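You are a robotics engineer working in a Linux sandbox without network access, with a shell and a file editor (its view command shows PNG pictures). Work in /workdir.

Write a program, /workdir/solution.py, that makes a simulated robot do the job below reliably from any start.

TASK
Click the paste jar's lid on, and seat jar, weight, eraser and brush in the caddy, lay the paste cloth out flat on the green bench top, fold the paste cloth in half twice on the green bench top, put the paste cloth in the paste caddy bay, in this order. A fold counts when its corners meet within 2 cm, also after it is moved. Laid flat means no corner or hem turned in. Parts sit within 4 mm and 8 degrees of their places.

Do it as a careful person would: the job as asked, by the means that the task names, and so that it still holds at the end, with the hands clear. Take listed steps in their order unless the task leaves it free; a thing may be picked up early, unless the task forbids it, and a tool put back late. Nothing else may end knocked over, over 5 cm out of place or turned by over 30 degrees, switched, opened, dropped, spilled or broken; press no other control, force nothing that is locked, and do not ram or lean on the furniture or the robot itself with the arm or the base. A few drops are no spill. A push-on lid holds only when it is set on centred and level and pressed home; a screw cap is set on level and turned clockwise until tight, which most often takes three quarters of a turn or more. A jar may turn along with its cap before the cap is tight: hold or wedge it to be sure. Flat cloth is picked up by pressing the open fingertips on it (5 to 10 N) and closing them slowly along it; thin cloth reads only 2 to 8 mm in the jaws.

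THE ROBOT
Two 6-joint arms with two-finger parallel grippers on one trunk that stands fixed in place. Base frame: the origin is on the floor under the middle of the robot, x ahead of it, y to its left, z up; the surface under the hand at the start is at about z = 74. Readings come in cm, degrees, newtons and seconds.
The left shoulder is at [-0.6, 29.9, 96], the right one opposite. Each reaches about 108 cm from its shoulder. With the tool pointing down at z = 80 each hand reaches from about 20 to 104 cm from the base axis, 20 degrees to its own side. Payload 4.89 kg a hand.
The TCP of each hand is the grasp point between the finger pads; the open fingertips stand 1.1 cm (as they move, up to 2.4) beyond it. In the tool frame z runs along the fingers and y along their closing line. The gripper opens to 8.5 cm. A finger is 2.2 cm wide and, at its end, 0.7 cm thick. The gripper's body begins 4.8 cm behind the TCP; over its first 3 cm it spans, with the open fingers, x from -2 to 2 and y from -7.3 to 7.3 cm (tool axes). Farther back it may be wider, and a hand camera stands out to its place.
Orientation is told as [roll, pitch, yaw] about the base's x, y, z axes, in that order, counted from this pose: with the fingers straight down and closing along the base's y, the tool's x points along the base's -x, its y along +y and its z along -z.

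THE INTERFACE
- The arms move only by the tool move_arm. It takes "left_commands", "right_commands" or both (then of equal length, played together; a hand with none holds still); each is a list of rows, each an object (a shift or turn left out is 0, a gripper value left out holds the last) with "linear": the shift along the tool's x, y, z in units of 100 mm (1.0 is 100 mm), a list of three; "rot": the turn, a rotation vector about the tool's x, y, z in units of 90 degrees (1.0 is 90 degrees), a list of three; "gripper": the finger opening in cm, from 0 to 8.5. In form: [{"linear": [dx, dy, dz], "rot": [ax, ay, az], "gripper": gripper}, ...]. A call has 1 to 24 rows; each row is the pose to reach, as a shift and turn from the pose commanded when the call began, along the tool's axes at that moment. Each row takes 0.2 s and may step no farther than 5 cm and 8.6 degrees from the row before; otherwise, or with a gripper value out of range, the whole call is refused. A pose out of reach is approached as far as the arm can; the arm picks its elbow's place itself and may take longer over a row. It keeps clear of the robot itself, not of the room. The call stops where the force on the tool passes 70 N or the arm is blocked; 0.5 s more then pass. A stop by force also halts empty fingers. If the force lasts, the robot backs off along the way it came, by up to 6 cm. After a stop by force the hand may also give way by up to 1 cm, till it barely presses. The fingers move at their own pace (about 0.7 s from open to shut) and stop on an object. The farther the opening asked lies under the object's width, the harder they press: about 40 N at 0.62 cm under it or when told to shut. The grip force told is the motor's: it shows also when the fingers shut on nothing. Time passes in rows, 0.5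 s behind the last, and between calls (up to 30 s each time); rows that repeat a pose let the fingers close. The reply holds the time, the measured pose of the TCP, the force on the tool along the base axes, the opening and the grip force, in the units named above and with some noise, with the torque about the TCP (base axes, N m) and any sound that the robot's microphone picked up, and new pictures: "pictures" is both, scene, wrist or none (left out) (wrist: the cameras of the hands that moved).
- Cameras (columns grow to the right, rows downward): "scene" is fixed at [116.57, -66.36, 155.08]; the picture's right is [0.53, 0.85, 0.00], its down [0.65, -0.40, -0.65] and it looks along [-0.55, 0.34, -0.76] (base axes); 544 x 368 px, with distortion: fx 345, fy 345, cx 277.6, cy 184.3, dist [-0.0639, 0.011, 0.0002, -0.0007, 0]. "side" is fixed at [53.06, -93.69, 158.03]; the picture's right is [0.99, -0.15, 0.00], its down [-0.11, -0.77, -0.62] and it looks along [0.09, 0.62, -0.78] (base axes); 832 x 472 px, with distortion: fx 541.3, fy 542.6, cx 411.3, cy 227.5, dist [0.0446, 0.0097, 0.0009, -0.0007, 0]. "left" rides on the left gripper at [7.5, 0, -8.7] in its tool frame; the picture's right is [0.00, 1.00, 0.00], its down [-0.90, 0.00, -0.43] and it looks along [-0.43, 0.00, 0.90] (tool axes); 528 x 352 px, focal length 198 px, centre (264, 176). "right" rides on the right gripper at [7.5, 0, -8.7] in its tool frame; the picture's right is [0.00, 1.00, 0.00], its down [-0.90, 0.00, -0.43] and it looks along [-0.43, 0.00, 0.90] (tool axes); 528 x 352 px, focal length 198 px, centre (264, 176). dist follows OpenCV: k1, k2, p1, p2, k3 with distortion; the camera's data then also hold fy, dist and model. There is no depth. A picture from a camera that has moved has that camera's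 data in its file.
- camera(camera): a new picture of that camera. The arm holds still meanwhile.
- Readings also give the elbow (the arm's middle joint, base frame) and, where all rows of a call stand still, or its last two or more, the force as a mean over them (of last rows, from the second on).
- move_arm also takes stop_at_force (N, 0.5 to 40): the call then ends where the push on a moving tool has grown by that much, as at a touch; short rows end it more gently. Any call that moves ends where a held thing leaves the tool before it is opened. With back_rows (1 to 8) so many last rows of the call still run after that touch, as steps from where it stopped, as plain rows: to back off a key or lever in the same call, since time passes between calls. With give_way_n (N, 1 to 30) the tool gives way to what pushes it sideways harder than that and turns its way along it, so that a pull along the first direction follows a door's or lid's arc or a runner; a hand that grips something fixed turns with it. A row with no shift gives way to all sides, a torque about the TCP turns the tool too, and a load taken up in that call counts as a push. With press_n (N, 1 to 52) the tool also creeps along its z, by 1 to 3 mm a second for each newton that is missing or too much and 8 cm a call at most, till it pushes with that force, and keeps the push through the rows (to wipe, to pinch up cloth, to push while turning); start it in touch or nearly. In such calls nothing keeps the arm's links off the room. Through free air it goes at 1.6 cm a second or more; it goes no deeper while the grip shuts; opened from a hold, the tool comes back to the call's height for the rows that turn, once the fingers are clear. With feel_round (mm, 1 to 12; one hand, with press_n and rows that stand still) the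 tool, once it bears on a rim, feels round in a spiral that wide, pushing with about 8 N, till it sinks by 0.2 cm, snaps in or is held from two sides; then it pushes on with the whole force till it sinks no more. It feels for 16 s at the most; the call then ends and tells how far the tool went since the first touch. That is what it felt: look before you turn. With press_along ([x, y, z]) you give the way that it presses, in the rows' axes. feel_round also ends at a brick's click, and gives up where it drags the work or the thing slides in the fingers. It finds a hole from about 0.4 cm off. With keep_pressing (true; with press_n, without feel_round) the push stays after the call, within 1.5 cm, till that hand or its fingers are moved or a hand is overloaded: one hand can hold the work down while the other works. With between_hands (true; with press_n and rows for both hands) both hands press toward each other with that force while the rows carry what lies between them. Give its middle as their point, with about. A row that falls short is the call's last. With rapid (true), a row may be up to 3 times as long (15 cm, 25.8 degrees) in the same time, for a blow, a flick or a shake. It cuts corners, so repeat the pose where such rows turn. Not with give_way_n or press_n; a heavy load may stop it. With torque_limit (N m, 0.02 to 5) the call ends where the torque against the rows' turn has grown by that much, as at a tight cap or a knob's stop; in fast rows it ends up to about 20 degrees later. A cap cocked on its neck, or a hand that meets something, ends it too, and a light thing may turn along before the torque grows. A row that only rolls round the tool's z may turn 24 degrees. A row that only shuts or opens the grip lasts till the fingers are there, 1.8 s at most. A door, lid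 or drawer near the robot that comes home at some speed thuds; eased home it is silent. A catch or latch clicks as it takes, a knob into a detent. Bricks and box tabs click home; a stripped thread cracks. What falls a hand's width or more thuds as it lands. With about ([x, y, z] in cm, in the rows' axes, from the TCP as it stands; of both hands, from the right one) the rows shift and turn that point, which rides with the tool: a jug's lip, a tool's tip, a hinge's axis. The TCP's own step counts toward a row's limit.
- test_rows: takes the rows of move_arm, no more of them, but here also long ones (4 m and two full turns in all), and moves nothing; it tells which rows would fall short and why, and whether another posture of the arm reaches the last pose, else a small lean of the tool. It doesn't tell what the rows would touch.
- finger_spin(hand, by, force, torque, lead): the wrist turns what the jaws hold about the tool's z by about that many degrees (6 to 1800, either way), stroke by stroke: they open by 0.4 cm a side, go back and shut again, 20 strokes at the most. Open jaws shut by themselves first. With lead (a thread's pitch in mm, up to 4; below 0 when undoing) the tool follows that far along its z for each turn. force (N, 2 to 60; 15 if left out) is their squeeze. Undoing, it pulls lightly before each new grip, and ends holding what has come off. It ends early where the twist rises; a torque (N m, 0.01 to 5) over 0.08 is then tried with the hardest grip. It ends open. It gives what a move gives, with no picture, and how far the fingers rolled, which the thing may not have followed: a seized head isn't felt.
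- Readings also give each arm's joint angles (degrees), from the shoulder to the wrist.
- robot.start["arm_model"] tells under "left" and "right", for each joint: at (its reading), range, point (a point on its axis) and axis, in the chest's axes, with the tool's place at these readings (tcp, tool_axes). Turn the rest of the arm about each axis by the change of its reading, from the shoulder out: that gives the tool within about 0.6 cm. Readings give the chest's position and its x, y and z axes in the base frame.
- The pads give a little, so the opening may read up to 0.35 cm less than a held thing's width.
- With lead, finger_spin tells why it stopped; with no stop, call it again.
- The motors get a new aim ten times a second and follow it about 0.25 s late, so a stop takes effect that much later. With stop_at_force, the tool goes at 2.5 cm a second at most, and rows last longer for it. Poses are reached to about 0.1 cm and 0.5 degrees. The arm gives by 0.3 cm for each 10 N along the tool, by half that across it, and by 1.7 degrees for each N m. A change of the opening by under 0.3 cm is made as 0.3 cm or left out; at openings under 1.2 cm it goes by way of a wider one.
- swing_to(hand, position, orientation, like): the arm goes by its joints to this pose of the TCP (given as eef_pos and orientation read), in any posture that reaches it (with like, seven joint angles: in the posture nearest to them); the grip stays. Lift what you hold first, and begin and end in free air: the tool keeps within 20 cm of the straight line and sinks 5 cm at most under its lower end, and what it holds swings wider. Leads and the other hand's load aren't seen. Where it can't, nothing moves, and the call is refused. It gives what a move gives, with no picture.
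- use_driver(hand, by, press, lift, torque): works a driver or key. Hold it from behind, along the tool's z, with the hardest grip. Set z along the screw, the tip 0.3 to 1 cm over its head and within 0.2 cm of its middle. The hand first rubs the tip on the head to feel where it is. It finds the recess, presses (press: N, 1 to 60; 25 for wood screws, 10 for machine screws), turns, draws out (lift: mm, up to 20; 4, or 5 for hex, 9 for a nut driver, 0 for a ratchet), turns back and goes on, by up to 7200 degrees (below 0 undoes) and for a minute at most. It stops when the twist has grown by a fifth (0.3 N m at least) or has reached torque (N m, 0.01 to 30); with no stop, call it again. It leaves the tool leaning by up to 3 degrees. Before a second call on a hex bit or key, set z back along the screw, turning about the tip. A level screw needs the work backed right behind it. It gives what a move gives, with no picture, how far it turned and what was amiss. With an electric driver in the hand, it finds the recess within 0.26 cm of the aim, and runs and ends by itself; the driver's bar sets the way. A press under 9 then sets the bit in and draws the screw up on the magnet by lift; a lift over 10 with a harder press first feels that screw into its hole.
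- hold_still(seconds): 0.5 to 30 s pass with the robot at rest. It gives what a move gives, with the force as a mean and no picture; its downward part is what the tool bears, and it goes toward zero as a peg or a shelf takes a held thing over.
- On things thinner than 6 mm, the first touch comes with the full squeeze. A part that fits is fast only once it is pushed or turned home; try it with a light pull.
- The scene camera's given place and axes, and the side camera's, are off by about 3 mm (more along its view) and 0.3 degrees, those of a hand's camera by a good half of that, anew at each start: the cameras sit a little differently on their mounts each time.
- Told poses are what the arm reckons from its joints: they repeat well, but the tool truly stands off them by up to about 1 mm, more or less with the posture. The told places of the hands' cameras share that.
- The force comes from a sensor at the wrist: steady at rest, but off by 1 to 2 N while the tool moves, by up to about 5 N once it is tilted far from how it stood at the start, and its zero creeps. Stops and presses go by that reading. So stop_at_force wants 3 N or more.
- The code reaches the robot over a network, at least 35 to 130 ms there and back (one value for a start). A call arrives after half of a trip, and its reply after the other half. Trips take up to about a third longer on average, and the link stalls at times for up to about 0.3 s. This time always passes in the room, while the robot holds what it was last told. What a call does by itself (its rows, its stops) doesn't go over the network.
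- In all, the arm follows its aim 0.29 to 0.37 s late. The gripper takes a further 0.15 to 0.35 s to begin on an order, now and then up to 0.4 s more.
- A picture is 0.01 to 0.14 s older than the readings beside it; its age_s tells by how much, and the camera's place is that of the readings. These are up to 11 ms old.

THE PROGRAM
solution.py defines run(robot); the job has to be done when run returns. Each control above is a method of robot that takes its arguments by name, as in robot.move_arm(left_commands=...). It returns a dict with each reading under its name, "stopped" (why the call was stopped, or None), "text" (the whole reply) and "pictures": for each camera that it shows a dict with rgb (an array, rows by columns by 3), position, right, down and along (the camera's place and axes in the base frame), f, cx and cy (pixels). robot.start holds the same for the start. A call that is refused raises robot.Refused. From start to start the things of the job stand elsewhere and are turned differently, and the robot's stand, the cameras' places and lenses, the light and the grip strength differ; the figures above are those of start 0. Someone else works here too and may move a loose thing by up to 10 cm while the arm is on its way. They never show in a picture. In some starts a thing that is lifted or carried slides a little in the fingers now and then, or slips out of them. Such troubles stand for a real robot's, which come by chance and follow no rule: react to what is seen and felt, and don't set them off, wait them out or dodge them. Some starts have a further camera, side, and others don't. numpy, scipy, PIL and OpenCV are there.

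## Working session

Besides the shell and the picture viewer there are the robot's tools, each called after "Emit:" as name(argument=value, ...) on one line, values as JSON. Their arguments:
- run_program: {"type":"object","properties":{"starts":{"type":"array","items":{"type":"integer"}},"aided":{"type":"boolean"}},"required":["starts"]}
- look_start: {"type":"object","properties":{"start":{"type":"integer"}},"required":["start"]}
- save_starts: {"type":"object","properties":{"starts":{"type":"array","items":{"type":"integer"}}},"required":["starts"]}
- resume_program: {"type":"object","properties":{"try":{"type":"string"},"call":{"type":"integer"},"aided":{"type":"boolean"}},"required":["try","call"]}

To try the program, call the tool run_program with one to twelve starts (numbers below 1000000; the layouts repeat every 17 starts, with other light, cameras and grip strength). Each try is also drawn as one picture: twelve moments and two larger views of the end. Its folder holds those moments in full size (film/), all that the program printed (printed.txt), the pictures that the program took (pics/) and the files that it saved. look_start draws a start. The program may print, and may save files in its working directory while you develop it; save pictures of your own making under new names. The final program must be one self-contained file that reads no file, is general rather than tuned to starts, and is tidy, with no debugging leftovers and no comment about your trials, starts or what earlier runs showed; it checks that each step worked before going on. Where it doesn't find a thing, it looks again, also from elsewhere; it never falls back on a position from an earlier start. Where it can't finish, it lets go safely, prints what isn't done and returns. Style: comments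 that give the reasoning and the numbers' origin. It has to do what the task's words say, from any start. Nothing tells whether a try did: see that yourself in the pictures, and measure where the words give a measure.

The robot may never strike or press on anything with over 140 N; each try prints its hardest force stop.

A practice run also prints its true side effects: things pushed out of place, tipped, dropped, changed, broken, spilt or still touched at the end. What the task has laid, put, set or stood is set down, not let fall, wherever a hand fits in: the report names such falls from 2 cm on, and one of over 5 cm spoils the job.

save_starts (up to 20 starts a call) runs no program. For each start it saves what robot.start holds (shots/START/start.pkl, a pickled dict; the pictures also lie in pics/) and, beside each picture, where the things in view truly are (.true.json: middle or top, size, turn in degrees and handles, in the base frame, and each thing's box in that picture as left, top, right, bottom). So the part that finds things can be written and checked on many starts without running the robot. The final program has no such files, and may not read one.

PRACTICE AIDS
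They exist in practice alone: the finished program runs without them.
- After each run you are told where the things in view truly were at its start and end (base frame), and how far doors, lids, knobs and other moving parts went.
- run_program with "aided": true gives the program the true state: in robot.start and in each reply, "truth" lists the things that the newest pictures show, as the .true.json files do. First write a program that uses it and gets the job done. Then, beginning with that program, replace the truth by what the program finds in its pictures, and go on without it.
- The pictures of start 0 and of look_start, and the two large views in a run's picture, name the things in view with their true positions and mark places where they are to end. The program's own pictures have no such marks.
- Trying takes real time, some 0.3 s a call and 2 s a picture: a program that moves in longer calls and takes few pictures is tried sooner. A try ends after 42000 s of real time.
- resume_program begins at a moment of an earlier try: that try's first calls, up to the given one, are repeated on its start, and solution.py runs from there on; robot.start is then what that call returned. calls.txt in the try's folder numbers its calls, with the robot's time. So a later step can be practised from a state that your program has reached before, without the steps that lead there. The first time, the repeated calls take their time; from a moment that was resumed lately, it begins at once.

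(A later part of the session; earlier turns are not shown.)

```bash
cd /workdir; for s in 208 213 211 215; do echo == $s; sed -n '/^station/,$p' runs/022_start$s/log.txt | grep -v "aims\|hang" | cut -c1-190 | sed -n '3,17p'; done; grep -h OFF runs/022_start*/log.txt | cut -c1-80 | head -14; grep -B3 -A2 "slip" runs/022_start211/log.txt | head -12
```

```text
== 208
pinch [ 40.  -41.3] t 227.3 right [ 39.9 -41.4  79.5] 136 [ 0. -0.] F [0.3, 0.7, -0.2] w 0.28
LAID area 0.94 lack 5.3 sides [13.0, 17.7, 17.0, 2.2, 3.5] | [[10.9 -18.1 0.1] [22.1 -34.8 1.4] [12.8 -52.1 0.7] [-2.6 -36.0 -5.0]] 0.91 1.9
LAID area 0.90 lack 3.9 sides [24.7, 2.2, 2.6, 19.7, 19.7] | [[19.8 -17.5 0.1] [20.7 -37.7 1.3] [2.3 -44.8 0.6] [0.8 -20.6 0.2]] 0.85 2.8
LAID area 0.90 lack 4.0 sides [25.6, 2.0, 2.6, 19.9, 18.3] | [[20.0 -20.5 0.1] [21.4 -40.6 1.3] [3.0 -48.2 0.5] [2.5 -22.8 0.2]] 0.85 2.8
out True [[-1.5, -22.9], [-1.1, -48.1]] | [[21.3 -22.5 0.1] [17.8 -42.2 1.3] [-1.7 -48.1 -0.3] [-1.4 -22.7 -0.3]] 0.92 2.0
bite [('r', -20, [-3.0, -2.0, 0.0], 0.15), ('l', -10.0, [-1.0, 1.0, -1.0], 0.15)]
far 24.5
LAID area 0.86 lack 2.4 sides [25.8, 2.2, 2.2, 21.0, 20.8] | [[20.0 -22.9 0.1] [20.6 -47.8 0.1] [-1.0 -48.1 -4.6] [-1.4 -22.9 -4.7]] 0.84 0.7
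LAID area 0.99 lack 1.0 sides [24.8, 3.1, 2.9, 23.6, 23.2] | [[22.2 -23.2 0.1] [22.4 -48.5 0.1] [-2.1 -48.1 -1.7] [-1.8 -23.0 -2.2]] 0.96 0.5
LAID area 1.05 lack 0.4 sides [25.6, 2.2, 2.4, 25.2, 24.6] | [[24.7 -22.5 0.1] [26.0 -47.7 0.1] [0.8 -48.3 0.4] [-0.0 -23.1 0.1]] 0.99 0.8
LAID area 1.01 lack 1.7 sides [25.6, 2.0, 2.4, 24.8, 23.0] | [[24.8 -22.5 0.1] [26.9 -47.5 0.1] [1.8 -48.1 0.4] [2.0 -22.9 0.1]] 0.93 1.7
out True [[-1.6, -22.5], [-1.2, -48.1]] | [[23.4 -23.0 0.1] [23.7 -48.0 0.1] [-1.4 -48.1 -0.7] [-1.7 -22.6 -0.5]] 1.0 0.6
bite [('r', -20, [-4.0, -2.0, 0.0], 0.15), ('l', -10.0, [-1.0, 1.0, -1.0], 0.2)]
far 24.5
LAID area 0.86 lack 2.4 sides [25.6, 2.4, 2.6, 20.6, 20.6] | [[19.7 -22.6 0.1] [20.5 -47.6 0.1] [-0.9 -48.1 -4.6] [-1.3 -22.7 -5.0]] 0.83 0.6
== 213
pinch [ 41.2 -40.2] t 204.6 right [ 41.2 -40.2  79.7] 142 [-0. -0.] F [0.0, -0.3, -0.7] w 0.23
LAID area 0.48 lack 10.8 sides [6.1, 3.5, 19.3, 24.9, 18.4] | [[8.6 -22.0 0.1] [22.1 -34.2 1.8] [6.8 -28.6 0.7] [-0.6 -40.5 -0.4]] 0.45 4.1
pinch [  9.1 -25.8] t 227.8 right [  9.1 -25.8  79.4] 4 [0. 0.] F [0.9, 0.1, -0.6] w 0.26
LAID area 0.45 lack 13.6 sides [3.8, 2.2, 16.0, 13.4, 21.8] | [[-2.7 -38.7 0.3] [4.5 -30.1 0.2] [27.4 -38.5 1.2] [8.1 -39.6 0.3]] 0.43 3.8
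pinch [ 11.6 -39.4] t 256.5 right [ 11.5 -39.5  79.5] 148 [-0. -0.] F [0.0, -0.2, -0.5] w 0.4
LAID area 0.73 lack 6.1 sides [6.5, 16.7, 25.0, 19.3, 7.4] | [[20.0 -17.5 0.1] [-1.7 -29.4 0.6] [4.4 -37.5 0.1] [25.5 -32.9 1.2]] 0.68 2.5
LAID area 0.76 lack 6.3 sides [25.8, 2.2, 2.8, 16.2, 15.7] | [[3.0 -21.4 0.1] [2.2 -46.7 0.6] [12.0 -44.6 0.1] [19.1 -25.1 1.2]] 0.7 2.7
out True [[-1.4, -22.0], [-1.2, -47.8]] | [[-1.5 -22.0 -0.1] [-1.1 -47.6 0.2] [12.0 -45.0 0.1] [14.9 -24.6 1.3]] 0.77 2.4
bite [('r', -30, [0.0, -3.0, 6.0], 0.17), ('l', -15.0, [-1.0, 1.0, 3.0], 0.17)]
far 23.5
LAID area 0.85 lack 2.4 sides [25.8, 2.6, 2.2, 21.0, 20.6] | [[-1.2 -22.0 -4.6] [-0.8 -47.5 -4.7] [20.7 -46.9 0.3] [20.0 -21.5 0.1]] 0.82 0.8
LAID area 0.99 lack 0.6 sides [25.0, 3.7, 3.1, 24.4, 24.2] | [[-2.3 -21.8 -0.8] [-2.2 -47.0 -1.6] [22.8 -47.2 0.3] [22.1 -21.6 0.1]] 0.97 1.0
LAID area 0.99 lack 0.9 sides [25.4, 2.0, 2.4, 23.4, 22.6] | [[0.9 -22.1 0.1] [0.4 -47.5 0.1] [24.0 -48.2 0.3] [25.1 -22.8 0.1]] 0.93 1.7
LAID area 0.95 lack 1.4 sides [25.4, 2.0, 2.2, 22.6, 20.6] | [[2.0 -22.0 0.1] [1.6 -47.0 0.1] [24.0 -48.2 0.3] [26.0 -22.9 0.1]] 0.89 1.6
out True [[-1.3, -21.8], [-1.4, -47.4]] | [[-1.5 -21.7 -0.3] [-1.7 -47.5 -0.4] [23.7 -47.3 0.3] [23.5 -21.8 0.1]] 0.99 0.8
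== 211
pinch [ 45.3 -28.9] t 245.8 right [ 45.3 -28.8  79.5] -49 [-0. -0.] F [-0.2, -0.5, 0.9] w 0.4
LAID area 0.91 lack 2.2 sides [5.9, 22.2, 25.4, 16.0, 8.3] | [[9.0 -50.7 0.1] [-1.5 -31.5 -0.0] [21.1 -20.6 0.4] [26.9 -37.0 2.4]] 0.84 3.1
LAID area 0.89 lack 3.3 sides [24.4, 2.0, 3.1, 19.0, 18.3] | [[20.6 -50.5 0.1] [2.2 -48.0 0.1] [3.1 -22.4 0.2] [20.3 -28.1 1.6]] 0.83 3.3
out True [[-1.5, -22.3], [-1.6, -47.9]] | [[21.2 -48.5 0.1] [-1.6 -47.9 -0.1] [-1.2 -22.3 0.2] [16.2 -26.9 1.3]] 0.88 3.2
  NOTE 298.8 right hand out of reach, approached as far as the arm can: row 1 (row 1: the arm would meet the robot's body; short by 0.9 cm and 0.0 degrees)
  OFF right [-3.6  0.7  0. ] 298.8 [-5. -1. -3.]
TROUBLE the right hand could not get where it was needed
LAID area 0.95 lack 3.9 sides [25.8, 2.0, 2.8, 23.0, 18.6] | [[21.2 -48.5 0.1] [-1.6 -47.9 -0.1] [-1.2 -22.3 0.2] [16.2 -26.9 1.3]] 0.88 3.2
LAID area 0.92 lack 3.5 sides [25.6, 2.7, 2.0, 21.6, 17.8] | [[23.4 -48.9 0.1] [2.2 -48.5 0.1] [1.7 -23.0 0.2] [19.0 -27.0 1.9]] 0.86 3.2
out True [[-1.8, -22.9], [-1.5, -48.5]] | [[23.2 -47.5 0.1] [-1.4 -48.4 -0.0] [-1.7 -22.8 0.2] [16.0 -26.6 1.3]] 0.91 3.1
bite [('r', -15, [-5.0, -1.0, 0.0], 0.16), ('l', -7.5, [0.0, -1.0, -1.0], 0.16)]
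far 25.0
LAID area 0.85 lack 2.3 sides [25.4, 2.4, 2.4, 21.0, 20.8] | [[20.3 -47.6 0.1] [-1.7 -48.4 -4.5] [-1.9 -22.8 -4.7] [20.1 -22.6 0.5]] 0.84 1.1
LAID area 0.92 lack 1.6 sides [25.8, 2.4, 2.2, 22.8, 22.6] | [[22.2 -47.5 0.1] [-1.9 -48.2 -2.4] [-2.1 -22.6 -2.5] [22.0 -22.6 0.4]] 0.91 1.2
LAID area 1.04 lack 0.2 sides [25.6, 2.6, 2.0, 25.0, 25.4] | [[24.0 -47.7 0.1] [-1.0 -48.2 -0.0] [-1.1 -22.7 0.2] [24.1 -22.8 0.3]] 0.97 1.2
== 215
pinch [ 29.7 -38.2] t 247.8 left [ 29.5 -37.9  79.6] -62 [ 4. -7.] F [-0.6, -0.8, 0.4] w 0.36
LAID area 0.43 lack 7.6 sides [11.2, 11.8, 11.6, 16.9, 10.9] | [[20.1 -55.0 0.2] [20.6 -60.2 1.1] [7.6 -60.4 2.4] [6.9 -57.8 0.1]] 0.38 4.2
pinch [  9.6 -60.4] t 282.6 right [  9.7 -60.4  79.4] 50 [-0.  0.] F [-0.2, 0.3, -0.4] w 0.29
LAID area 0.58 lack 10.7 sides [10.1, 24.0, 3.0, 5.6, 33.7] | [[-3.2 -49.5 -1.2] [7.0 -68.3 0.1] [29.1 -61.6 2.7] [9.1 -71.5 0.1]] 0.55 2.7
pinch [ 12.8 -68.8] t 303.7 right [ 12.7 -68.7  79.2] 15 [-0.  0.] F [-0.1, 0.4, -0.7] w 0.25
LAID area 0.87 lack 6.9 sides [14.3, 1.6, 17.8, 13.5, 2.8] | [[12.1 -43.8 0.1] [-1.5 -61.3 -5.1] [9.0 -72.7 2.4] [25.3 -56.7 0.6]] 0.82 2.5
LAID area 0.87 lack 3.8 sides [23.4, 13.3, 2.8, 13.4, 22.0] | [[2.6 -50.4 0.1] [0.2 -73.5 0.1] [19.2 -74.5 2.3] [21.1 -51.5 0.6]] 0.83 2.4
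LAID area 0.91 lack 5.6 sides [24.2, 12.2, 3.1, 3.2, 22.5] | [[2.3 -48.0 0.1] [2.3 -71.9 0.1] [21.0 -70.8 2.3] [20.9 -47.8 0.6]] 0.83 2.4
out True [[-4.4, -65.8], [-4.6, -79.6]] | [[-1.5 -47.7 -0.5] [-1.2 -72.6 -0.1] [17.5 -70.5 2.3] [16.8 -47.6 0.6]] 0.85 2.4
out False [[-0.7, -44.2], [0.1, -50.5]] | [[-0.1 -44.1 0.1] [11.8 -62.6 0.1] [12.9 -66.1 1.3] [18.2 -45.6 0.7]] 0.56 4.2
out False [[-0.7, -59.2], [1.3, -64.2]] | [[-0.2 -58.7 0.1] [15.1 -74.9 0.1] [17.8 -77.8 1.2] [17.9 -56.4 0.6]] 0.57 3.7
out False [[-0.8, -60.2], [1.7, -66.8]] | [[-0.3 -59.5 0.1] [15.6 -75.7 0.1] [18.1 -78.5 1.2] [17.6 -57.2 0.6]] 0.57 3.7
out False [[-0.7, -60.1], [1.5, -66.1]] | [[-0.3 -59.3 0.1] [15.5 -75.7 0.1] [18.1 -78.6 1.2] [17.6 -57.1 0.6]] 0.58 3.7
out False [[-1.0, -59.8], [1.7, -66.8]] | [[-0.4 -59.3 0.1] [15.5 -75.8 0.1] [18.1 -78.6 1.2] [17.5 -57.1 0.6]] 0.58 3.7
TROUBLE the cloth does not slide as it should
  OFF right [-0.  -0.1 -1.2] 60.5 [ 0.  1. -0.]
  OFF left [-0.   0.1 -1.2] 71.5 [-0.  0.  0.]
  OFF right [ 0.  -0.  -2.7] 67.6 [-0. -0. -0.]
  OFF right [-0.1 -0.1 -1.2] 58.5 [ 0. -0. -0.]
  OFF right [ 0.  -0.  -2.6] 65.3 [-0.  0.  0.]
  OFF right [-0.  -0.1 -1.1] 60.8 [ 0. -0. -0.]
  OFF right [ 0.  -0.1 -1.4] 60.6 [-0. -1.  0.]
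  OFF right [-3.6  0.7  0. ] 298.8 [-5. -1. -3.]
  OFF right [-3.5  0.7  0. ] 424.5 [-6. -1. -1.]
  OFF right [-3.4  0.8  0. ] 480.8 [-6. -1. -2.]
  OFF right [-0.1 -0.1 -1.1] 57.7 [ 1.  0. -0.]
  OFF left [-0.1 -0.1 -1.2] 80.3 [-0. -0. -0.]
  OFF right [ 0.1  0.  -1.1] 59.5 [ 0.  0. -0.]
  OFF right [-0.  -0.  -1.3] 59.2 [-0.  0. -0.]
SET eraser [-0.01 -0.03] z74.8 tilt0
saw brush q0.77 [-0.01  0.13] -0.4
took brush 1.48 hold 102 0 0
slip -1.2
TROUBLE the brush is not held by its middle
saw brush q0.79 [0.03 0.1 ] 0.2
took brush 1.48 hold 102 0 0
slip -0.2
saw caddy q0.62 [ 0.02 -0.02] -0.2
  touch -0.18 [-0.  -0.1  6.1] [-4.6 -0.6] [-0.21 -0.06] z76.0 tilt30
```

```bash
cd /workdir; for s in 211 204 205 218 216; do echo == $s; grep "aims\|^bite\|strip\|^far" runs/022_start$s/log.txt | sed "s/hand would fall short//; s/the arm would meet//; s/; another posture.*//; s/'right'/r/; s/'left'/l/; s/ cm and.*//" | cut -c1-130 | head -14; done; grep -h "refused" runs/022_start2{10,20}/log.txt; grep -h -B1 -A1 "weight was missed" runs/022_start215/log.txt
```

```text
== 211
  aims {r: 0, l: 0.0} right : row 6, 7 (row 6:  the robot's body; short by 6.9
  aims {r: 0, l: 0} right : row 6, 7 (row 6:  the robot's body; short by 6.9
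  aims {r: 0, l: -10} right : row 6, 7 (row 6:  the robot's body; short by 7.0
  aims {r: -5, l: -2.5} right : row 6, 7 (row 6:  the robot's body; short by 4.9
  aims {r: -5, l: -5} right : row 6, 7 (row 6:  the robot's body; short by 4.9
  aims {r: -5, l: -15} right : row 6, 7 (row 6:  the robot's body; short by 4.9
  aims {r: 0, l: 0.0} right : row 6, 7 (row 6:  the robot's body; short by 7.1
  aims {r: 0, l: 0} right : row 6, 7 (row 6:  the robot's body; short by 7.1
  aims {r: 0, l: -10} right : row 6, 7 (row 6:  the robot's body; short by 7.3
  aims {r: -5, l: -2.5} right : row 6, 7 (row 6:  the robot's body; short by 5.1
  aims {r: -5, l: -5} right : row 6, 7 (row 6:  the robot's body; short by 5.1
  aims {r: -5, l: -15} right : row 6, 7 (row 6:  the robot's body; short by 5.1
  aims {r: -10, l: -5.0} right : row 6 (row 6:  the robot's body; short by 3.0
  aims {r: -10, l: -10} right : row 6 (row 6:  the robot's body; short by 3.0
== 204
  aims {r: -40, l: -20.0} right : row 6 (row 6:  the robot's body; short by 2.5
  aims {r: -40, l: -40} right : row 7, 8 (row 7:  the robot's body; short by 2.6
  aims {r: -40, l: -50} right : row 7, 8 (row 7:  the robot's body; short by 2.6
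bite [('r', -45, [3.0, -0.0, 4.0], 0.15), ('l', -22.5, [-3.0, 2.0, 3.0], 0.15)]
far 22.5
  aims {r: -40, l: -20.0} right : row 6 (row 6:  the robot's body; short by 1.7
  aims {r: -40, l: -40} right : row 7 (row 7:  the robot's body; short by 1.8
  aims {r: -40, l: -50} right : row 7 (row 7:  the robot's body; short by 1.8
bite [('r', -45, [3.0, -0.0, 4.0], 0.15), ('l', -22.5, [-3.0, 1.0, 3.0], 0.15)]
  strip left -34.97645942404351 left : row 4, 5, 6, 7, 8, 9 (row 4:  the other arm; short by 13.6
  strip right -34.97645942404351 right : row 2, 3, 4, 5, 6, 7, 8, 9, 10, 11 (row 2:  the robot's body; short by 7.6
  strip left -30.97645942404351 left : row 4, 5, 6, 7, 8 (row 4:  the other arm; short by 8.8
  strip right -30.97645942404351 right : row 2, 3, 4, 5, 6, 7, 8, 9, 10, 11 (row 2:  the robot's body; short by 8.0
  strip left -26.97645942404351 left : row 4, 5, 6 (row 4:  the other arm; short by 2.7
== 205
  aims {r: 0, l: 0.0} right : row 5, 6 (row 5:  the robot's body; short by 8.5
  aims {r: 0, l: 0} right : row 5, 6 (row 5:  the robot's body; short by 8.5
  aims {r: 0, l: -10} right : row 5, 6 (row 5:  the robot's body; short by 8.4
  aims {r: -5, l: -2.5} right : row 5, 6 (row 5:  the robot's body; short by 7.3
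  aims {r: -5, l: -5} right : row 5, 6 (row 5:  the robot's body; short by 7.3
  aims {r: -5, l: -15} right : row 5, 6 (row 5:  the robot's body; short by 7.2
  aims {r: -10, l: -5.0} right : row 5 (row 5:  the robot's body; short by 5.3
  aims {r: -10, l: -10} right : row 5 (row 5:  the robot's body; short by 5.3
  aims {r: -10, l: -20} right : row 5 (row 5:  the robot's body; short by 5.0
  aims {r: -15, l: -7.5} right : row 5 (row 5:  the robot's body; short by 0.6
  aims {r: -15, l: -15} right : row 5 (row 5:  the robot's body; short by 0.4
bite [('r', -15, [2.0, -3.0, 2.0], 0.16), ('l', -25, [-1.0, 1.0, -1.0], 0.16)]
far 25.0
  aims {r: 0, l: 0.0} right : row 5, 6 (row 5:  the robot's body; short by 7.5
== 218
  aims {r: -35, l: -17.5} right : row 6 (row 6:  the robot's body; short by 0.9
  aims {r: -35, l: -35} right : row 7 (row 7:  the robot's body; short by 1.1
  aims {r: -35, l: -45} right : row 7 (row 7:  the robot's body; short by 1.1
bite [('r', -40, [1.0, -3.0, 3.0], 0.15), ('l', -20.0, [0.0, -3.0, 1.0], 0.15)]
far 22.5
bite [('r', -40, [0.0, -3.0, 1.0], 0.15), ('l', -20.0, [2.0, -2.0, -0.0], 0.15)]
far 22.5
  aims {r: -40, l: -20.0} right : row 6 (row 6:  the robot's body; short by 1.5
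  aims {r: -40, l: -40} right : row 7 (row 7:  the robot's body; short by 1.5
  aims {r: -40, l: -50} right : row 7 (row 7:  the robot's body; short by 1.5
bite [('r', -45, [1.0, -3.0, 1.0], 0.2), ('l', -22.5, [1.0, -2.0, -2.0], 0.15)]
  strip left -35.25954067753467 left : row 4, 5, 6, 7, 8, 9 (row 4:  the other arm; short by 13.9
  strip right -35.25954067753467 right : row 2, 3, 4, 5, 6, 7, 8, 9, 10, 11 (row 2:  the robot's body; short by 7.6
  strip left -31.259540677534673 left : row 4, 5, 6, 7, 8 (row 4:  the other arm; short by 9.1
== 216
bite [('r', -35, [-0.0, -0.0, 1.0], 0.15), ('l', -35, [0.0, 1.0, 4.0], 0.22)]
far 21.0
  aims {r: -40, l: -20.0} right : row 6 (row 6:  the robot's body; short by 2.0
  aims {r: -40, l: -40} right : row 7 (row 7:  the robot's body; short by 2.1
  aims {r: -40, l: -50} right : row 7 (row 7:  the robot's body; short by 2.1
bite [('r', -45, [0.0, -1.0, 5.0], 0.18), ('l', -22.5, [0.0, 1.0, 4.0], 0.22)]
far 22.5
bite [('r', -40, [0.0, -0.0, 1.0], 0.15), ('l', -20.0, [-1.0, 2.0, 1.0], 0.15)]
  strip left -34.97044834622599 left : row 4, 5, 6, 7, 8, 9 (row 4:  the other arm; short by 13.6
  strip right -34.97044834622599 right : row 2, 3, 4, 5, 6, 7, 8, 9, 10, 11 (row 2:  the robot's body; short by 7.8
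  strip left -30.970448346225993 left : row 4, 5, 6, 7, 8 (row 4:  the other arm; short by 8.8
  strip right -30.970448346225993 right : row 2, 3, 4, 5, 6, 7, 8, 9, 10, 11 (row 2:  the robot's body; short by 8.2
  strip left -26.970448346225993 left : row 4, 5, 6 (row 4:  the other arm; short by 2.8
  strip right -26.970448346225993 right : row 2, 3, 4, 5, 6, 7, 8, 9, 10, 11 (row 2:  the robot's body; short by 8.5
TROUBLE a move was refused (row 14 steps farther than a row can; nothing moved)
TROUBLE a move was refused (row 19 steps farther than a row can; nothing moved)
took weight 0.0 hold 345 0 -352
TROUBLE the weight was missed
saw weight q0.89 [-0.13 -0.05] 
```

```bash
cd /workdir; for s in 204 205 208 209 210 214 216 218 220; do echo == $s; sed -n '/^half/,/^BAY/p' runs/022_start$s/log.txt | grep "^FOLD1\|^out\|^arcend\|^FOLD2\|^BAY\|^bite" | head -8 | sed 's/\[\[/[/g; s/\]\]/]/g' | cut -c1-150; done
```

```text
== 204
FOLD1 [13.  26.2] | [4.1 -22.3 0.3] [4.0 -22.1 0.1] [3.9 -47.3 0.1] [4.3 -47.7 0.2] 0.52 1.0
out True [4.8, -10.5], [-1.3, -31.5] | [4.7 -10.8 0.3] [4.7 -10.6 0.1] [-1.8 -35.1 -0.4] [-1.6 -35.4 -0.2] 0.52 1.0
bite [('l', -15.98153749942226, [-1.0, 0.0, 6.0], 0.25)]
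arcend | [5.8 -9.0 0.3] [5.7 -8.9 0.1] [4.7 -9.9 4.6] [7.2 -6.5 2.1] 0.25 4.6
FOLD2 [14.3 14.9] | 5.5 [ 5.6 -8.4] [0.2 -0.6 0.3] [0.1 -0.5 0.1] [-2.0 -1.1 2.4] [1.7 2.3 0.1] 0.28
out True [-0.9, -24.8], [-1.7, -44.8] | [13.3 -45.1 0.6] [16.7 -28.3 0.2] [-0.0 -26.5 1.9] [-1.2 -45.4 -0.2] 0.69 3.6
out False [1.3, -24.0], [1.3, -45.6] | [15.4 -44.8 0.9] [18.9 -27.7 0.2] [2.2 -26.8 2.0] [2.0 -45.6 0.1] 0.69 3.7
out True [-1.6, -24.4], [-1.5, -46.0] | [13.8 -44.9 0.5] [16.0 -27.8 0.2] [-1.2 -27.2 1.3] [-0.8 -46.1 0.0] 0.68 3.6
== 205
FOLD1 [13.4 26. ] | [5.4 -47.6 0.1] [2.7 -72.6 0.2] [2.7 -72.4 0.3] [4.8 -47.3 0.3] 0.52 1.1
out True [4.8, -49.3], [-2.0, -73.9] | [5.4 -49.8 0.1] [-1.7 -74.1 -0.0] [-1.6 -73.9 0.2] [4.9 -49.4 0.3] 0.52 1.1
bite [('r', -15.283131204047649, [1.0, -2.0, 1.0], 0.24)]
arcend | [6.9 -47.7 0.1] [6.4 -48.1 2.4] [6.0 -48.7 2.5] [6.5 -47.1 0.3] 0.27 2.8
FOLD2 [13.3 13.8] | 1.9 [  6.1 -47.7] [0.8 0.0 0.1] [-0.2 -0.0 0.8] [-1.0 -0.5 0.4] [0.4 0.5 0.3] 0.27
out False [1.2, -47.4], [4.7, -59.0] | [2.3 -46.4 0.1] [1.6 -47.1 0.4] [1.3 -47.9 0.4] [1.7 -46.2 0.3] 0.27 2.2
out True [-1.8, -46.6], [1.3, -58.4] | [-0.7 -45.7 0.1] [-1.4 -46.5 0.5] [-1.7 -47.2 0.4] [-1.3 -45.6 0.3] 0.27 2.2
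bite [('l', 0, [0.0, 2.0, 2.0], 0.44)]
== 208
FOLD1 [13.  26.4] | [3.3 -22.7 0.1] [3.1 -48.0 0.1] [3.2 -48.3 0.2] [3.1 -23.0 0.2] 0.51 1.4
out True [4.9, -19.1], [-1.9, -43.6] | [5.2 -19.3 0.1] [-1.7 -43.5 0.0] [-1.5 -43.8 0.1] [5.0 -19.5 0.2] 0.51 1.3
bite [('l', -15.504172545760753, [-0.0, 1.0, 2.0], 0.28)]
arcend | [6.5 -17.6 0.1] [6.3 -18.1 2.5] [6.2 -18.3 2.5] [6.3 -17.7 0.2] 0.27 3.1
== 209
FOLD1 [13.1 26. ] | [4.5 -23.2 0.1] [4.7 -48.5 0.1] [4.7 -48.4 0.3] [4.4 -23.3 0.6] 0.52 1.3
out True [4.8, -10.9], [-1.9, -34.9] | [5.1 -11.3 0.1] [-1.9 -35.6 -0.2] [-1.8 -35.5 0.1] [5.1 -11.3 0.5] 0.52 1.3
bite [('l', -15.516744071141602, [1.0, 2.0, 3.0], 0.24)]
arcend | [7.5 -7.2 0.1] [6.3 -9.3 2.7] [6.0 -9.8 2.7] [7.5 -7.2 0.5] 0.28 3.6
FOLD2 [13.5 14.4] | 2.8 [ 6.6 -8.3] [0.8 1.0 0.1] [-0.7 -1.0 0.6] [-1.0 -1.1 0.4] [0.8 1.0 0.6] 0.29
out False [1.0, -6.3], [5.1, -19.9] | [1.4 -6.5 0.1] [2.0 -9.0 0.6] [1.7 -9.3 0.4] [1.4 -6.4 0.6] 0.29 1.9
out True [-1.8, -6.3], [1.9, -19.9] | [-1.5 -6.4 0.1] [-1.0 -8.9 0.6] [-1.2 -9.1 0.4] [-1.5 -6.3 0.6] 0.29 1.8
bite [('r', 0, [3.0, -4.0, 6.0], 0.32)]
== 210
FOLD1 [13.1 26. ] | [3.5 -47.8 0.3] [3.7 -22.3 0.3] [3.7 -22.4 0.1] [3.2 -47.9 0.1] 0.51 1.1
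out True [5.1, -18.5], [-1.9, -43.3] | [-1.4 -43.4 0.2] [5.2 -18.7 0.3] [5.1 -18.7 0.1] [-1.8 -43.3 0.0] 0.52 1.1
bite [('l', -15.619383623377999, [3.0, 1.0, 2.0], 0.24)]
arcend | [6.2 -18.0 2.4] [7.2 -16.3 0.3] [7.1 -16.4 0.1] [6.3 -17.4 2.6] 0.27 3.6
FOLD2 [13.3 13.8] | 1.6 [  6.7 -16.9] [-0.5 -0.7 0.4] [0.5 0.6 0.3] [0.4 0.5 0.1] [-0.5 -0.4 0.6] 0.28
out False [1.3, -15.7], [5.3, -28.6] | [2.0 -17.2 0.4] [1.6 -15.6 0.3] [1.7 -15.8 0.1] [1.7 -17.2 0.6] 0.27 3.2
out True [-1.8, -15.3], [1.4, -28.3] | [-1.2 -16.8 0.4] [-1.5 -15.3 0.2] [-1.5 -15.4 0.0] [-1.5 -16.8 0.6] 0.27 3.2
bite [('r', 0, [-0.0, -1.0, 2.0], 0.41)]
== 214
FOLD1 [13.3 26.2] | [4.9 -48.4 0.1] [2.5 -73.5 0.2] [2.8 -73.5 0.4] [4.4 -48.3 0.2] 0.51 1.1
out True [4.9, -49.2], [-2.0, -73.7] | [5.5 -49.5 0.1] [-2.0 -73.7 -0.1] [-1.7 -73.8 0.1] [5.0 -49.3 0.2] 0.52 1.1
bite [('r', -15.645967667119265, [2.0, 1.0, 6.0], 0.24)]
arcend | [6.5 -47.9 0.1] [6.2 -48.0 2.7] [5.9 -48.5 2.6] [6.1 -47.6 0.2] 0.27 3.3
FOLD2 [13.2 13.6] | 1.2 [  6.  -47.8] [0.6 -0.2 0.1] [-0.1 0.1 0.4] [-0.6 -0.2 0.4] [0.2 0.2 0.2] 0.27
out False [1.1, -47.2], [4.8, -59.8] | [2.2 -47.0 0.1] [1.4 -47.3 0.4] [1.3 -47.7 0.4] [1.6 -47.0 0.3] 0.27 2.0
out True [-1.9, -46.8], [1.5, -59.4] | [-0.8 -46.6 0.1] [-1.5 -46.9 0.4] [-1.7 -47.3 0.4] [-1.3 -46.6 0.2] 0.27 1.9
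bite [('l', 0, [2.0, 2.0, 5.0], 0.43)]
== 216
FOLD1 [13.  26.2] | [3.7 -22.3 0.1] [3.8 -47.7 0.1] [4.0 -47.6 0.3] [4.0 -22.3 0.4] 0.51 1.1
out True [4.7, -10.9], [-2.0, -35.3] | [5.0 -10.8 0.1] [-1.8 -35.3 -0.1] [-1.5 -35.3 0.2] [5.3 -10.9 0.3] 0.52 1.1
bite [('l', -15.374255254279419, [-0.0, 1.0, 3.0], 0.3)]
arcend | [6.4 -8.9 0.1] [6.0 -9.9 2.6] [5.7 -10.5 2.5] [6.7 -9.0 0.3] 0.27 3.2
FOLD2 [13.4 13.8] | 1.0 [ 6.4 -9.3] [-0.0 0.4 0.1] [-0.2 -0.4 0.6] [-0.0 -0.4 0.4] [0.3 0.4 0.2] 0.27
out False [1.8, -8.2], [4.9, -20.8] | [2.2 -8.0 0.1] [2.0 -9.0 0.6] [2.7 -8.6 0.4] [2.5 -7.8 0.2] 0.27 2.6
out True [-1.7, -8.5], [1.7, -20.8] | [-1.3 -8.1 0.0] [-1.5 -9.0 0.6] [-0.8 -8.6 0.4] [-1.1 -7.9 0.2] 0.28 2.5
bite [('r', 0, [1.0, -1.0, 6.0], 0.41)]
== 218
FOLD1 [13.1 26.6] | [3.3 -24.0 1.3] [3.4 -24.0 0.8] [3.2 -49.3 0.1] [3.7 -49.4 0.2] 0.52 1.3
out True [4.8, -11.6], [-1.7, -34.6] | [5.5 -11.2 1.2] [5.4 -11.3 0.8] [-1.9 -35.6 -0.3] [-1.5 -35.9 0.1] 0.52 1.3
bite [('l', -15.900639273124241, [1.0, -2.0, 2.0], 0.27)]
arcend | [7.1 -9.2 1.2] [7.1 -9.3 0.8] [6.6 -10.0 3.2] [6.8 -10.1 2.0] 0.27 3.2
FOLD2 [13.2 14. ] | 1.1 [ 6.8 -9.4] [0.3 0.3 0.7] [0.3 0.3 0.5] [-0.4 -0.4 1.0] [-0.3 -0.3 0.8] 0.27
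out False [1.2, -8.4], [5.2, -20.8] | [1.6 -8.4 0.6] [1.4 -8.4 0.4] [1.5 -9.5 0.9] [1.5 -9.4 0.7] 0.27 2.5
out True [-1.8, -7.9], [1.4, -20.3] | [-1.4 -8.0 0.5] [-1.6 -8.0 0.4] [-1.6 -8.9 0.9] [-1.5 -8.9 0.7] 0.27 2.5
bite [('r', 0, [1.0, -4.0, 8.0], 0.44)]
== 220
FOLD1 [13.2 26.2] | [3.4 -21.9 0.1] [3.0 -47.4 0.1] [3.0 -47.6 0.4] [3.4 -22.0 0.3] 0.53 0.9
out True [5.0, -18.5], [-2.0, -43.3] | [5.3 -18.7 0.1] [-1.6 -43.3 0.1] [-1.7 -43.5 0.3] [5.3 -18.8 0.3] 0.52 0.9
bite [('l', -15.686387409718265, [-0.0, -1.0, -3.0], 0.24)]
arcend | [6.8 -16.3 0.1] [6.5 -17.7 2.7] [6.1 -17.9 2.7] [6.8 -16.3 0.3] 0.27 3.4
FOLD2 [13.3 13.9] | 1.5 [  6.3 -16.8] [0.4 0.6 0.1] [-0.3 -0.6 0.6] [-0.6 -0.5 0.4] [0.5 0.5 0.3] 0.28
out False [1.8, -16.9], [4.8, -28.7] | [2.3 -15.6 0.1] [2.0 -17.5 0.6] [2.0 -17.2 0.4] [2.4 -15.6 0.3] 0.27 2.0
out True [-1.9, -16.6], [1.5, -28.3] | [-1.3 -15.3 0.1] [-1.7 -17.0 0.6] [-1.7 -16.7 0.4] [-1.2 -15.3 0.2] 0.28 1.9
bite [('r', 0, [-2.0, 2.0, 6.0], 0.43)]
```

```bash
cd /workdir; wc -l dev/src/*; cat mk.sh
```

```text
   61 dev/src/a_geom.py
  250 dev/src/b_rig.py
  142 dev/src/c_fit.py
  112 dev/src/c_view.py
  233 dev/src/d_parts.py
  167 dev/src/d_things.py
  463 dev/src/e_cloth.py
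   76 dev/src/f_run.py
   55 dev/src/x_dev.py
 1559 total
#!/bin/bash
# ./mk.sh -> dev build with logging; ./mk.sh final -> clean build
cd /workdir/dev/src
if [ "$1" = final ]; then cat a_geom.py b_rig.py c_view.py c_fit.py d_things.py d_parts.py e_cloth.py f_run.py | grep -v '#D$' > /workdir/solution.py
else cat a_geom.py b_rig.py c_view.py c_fit.py d_things.py d_parts.py e_cloth.py x_dev.py f_run.py "$@" > /workdir/solution.py; fi
cd /workdir; python3 -m py_compile solution.py; python3 -m pyflakes solution.py 2>/dev/null | head
```

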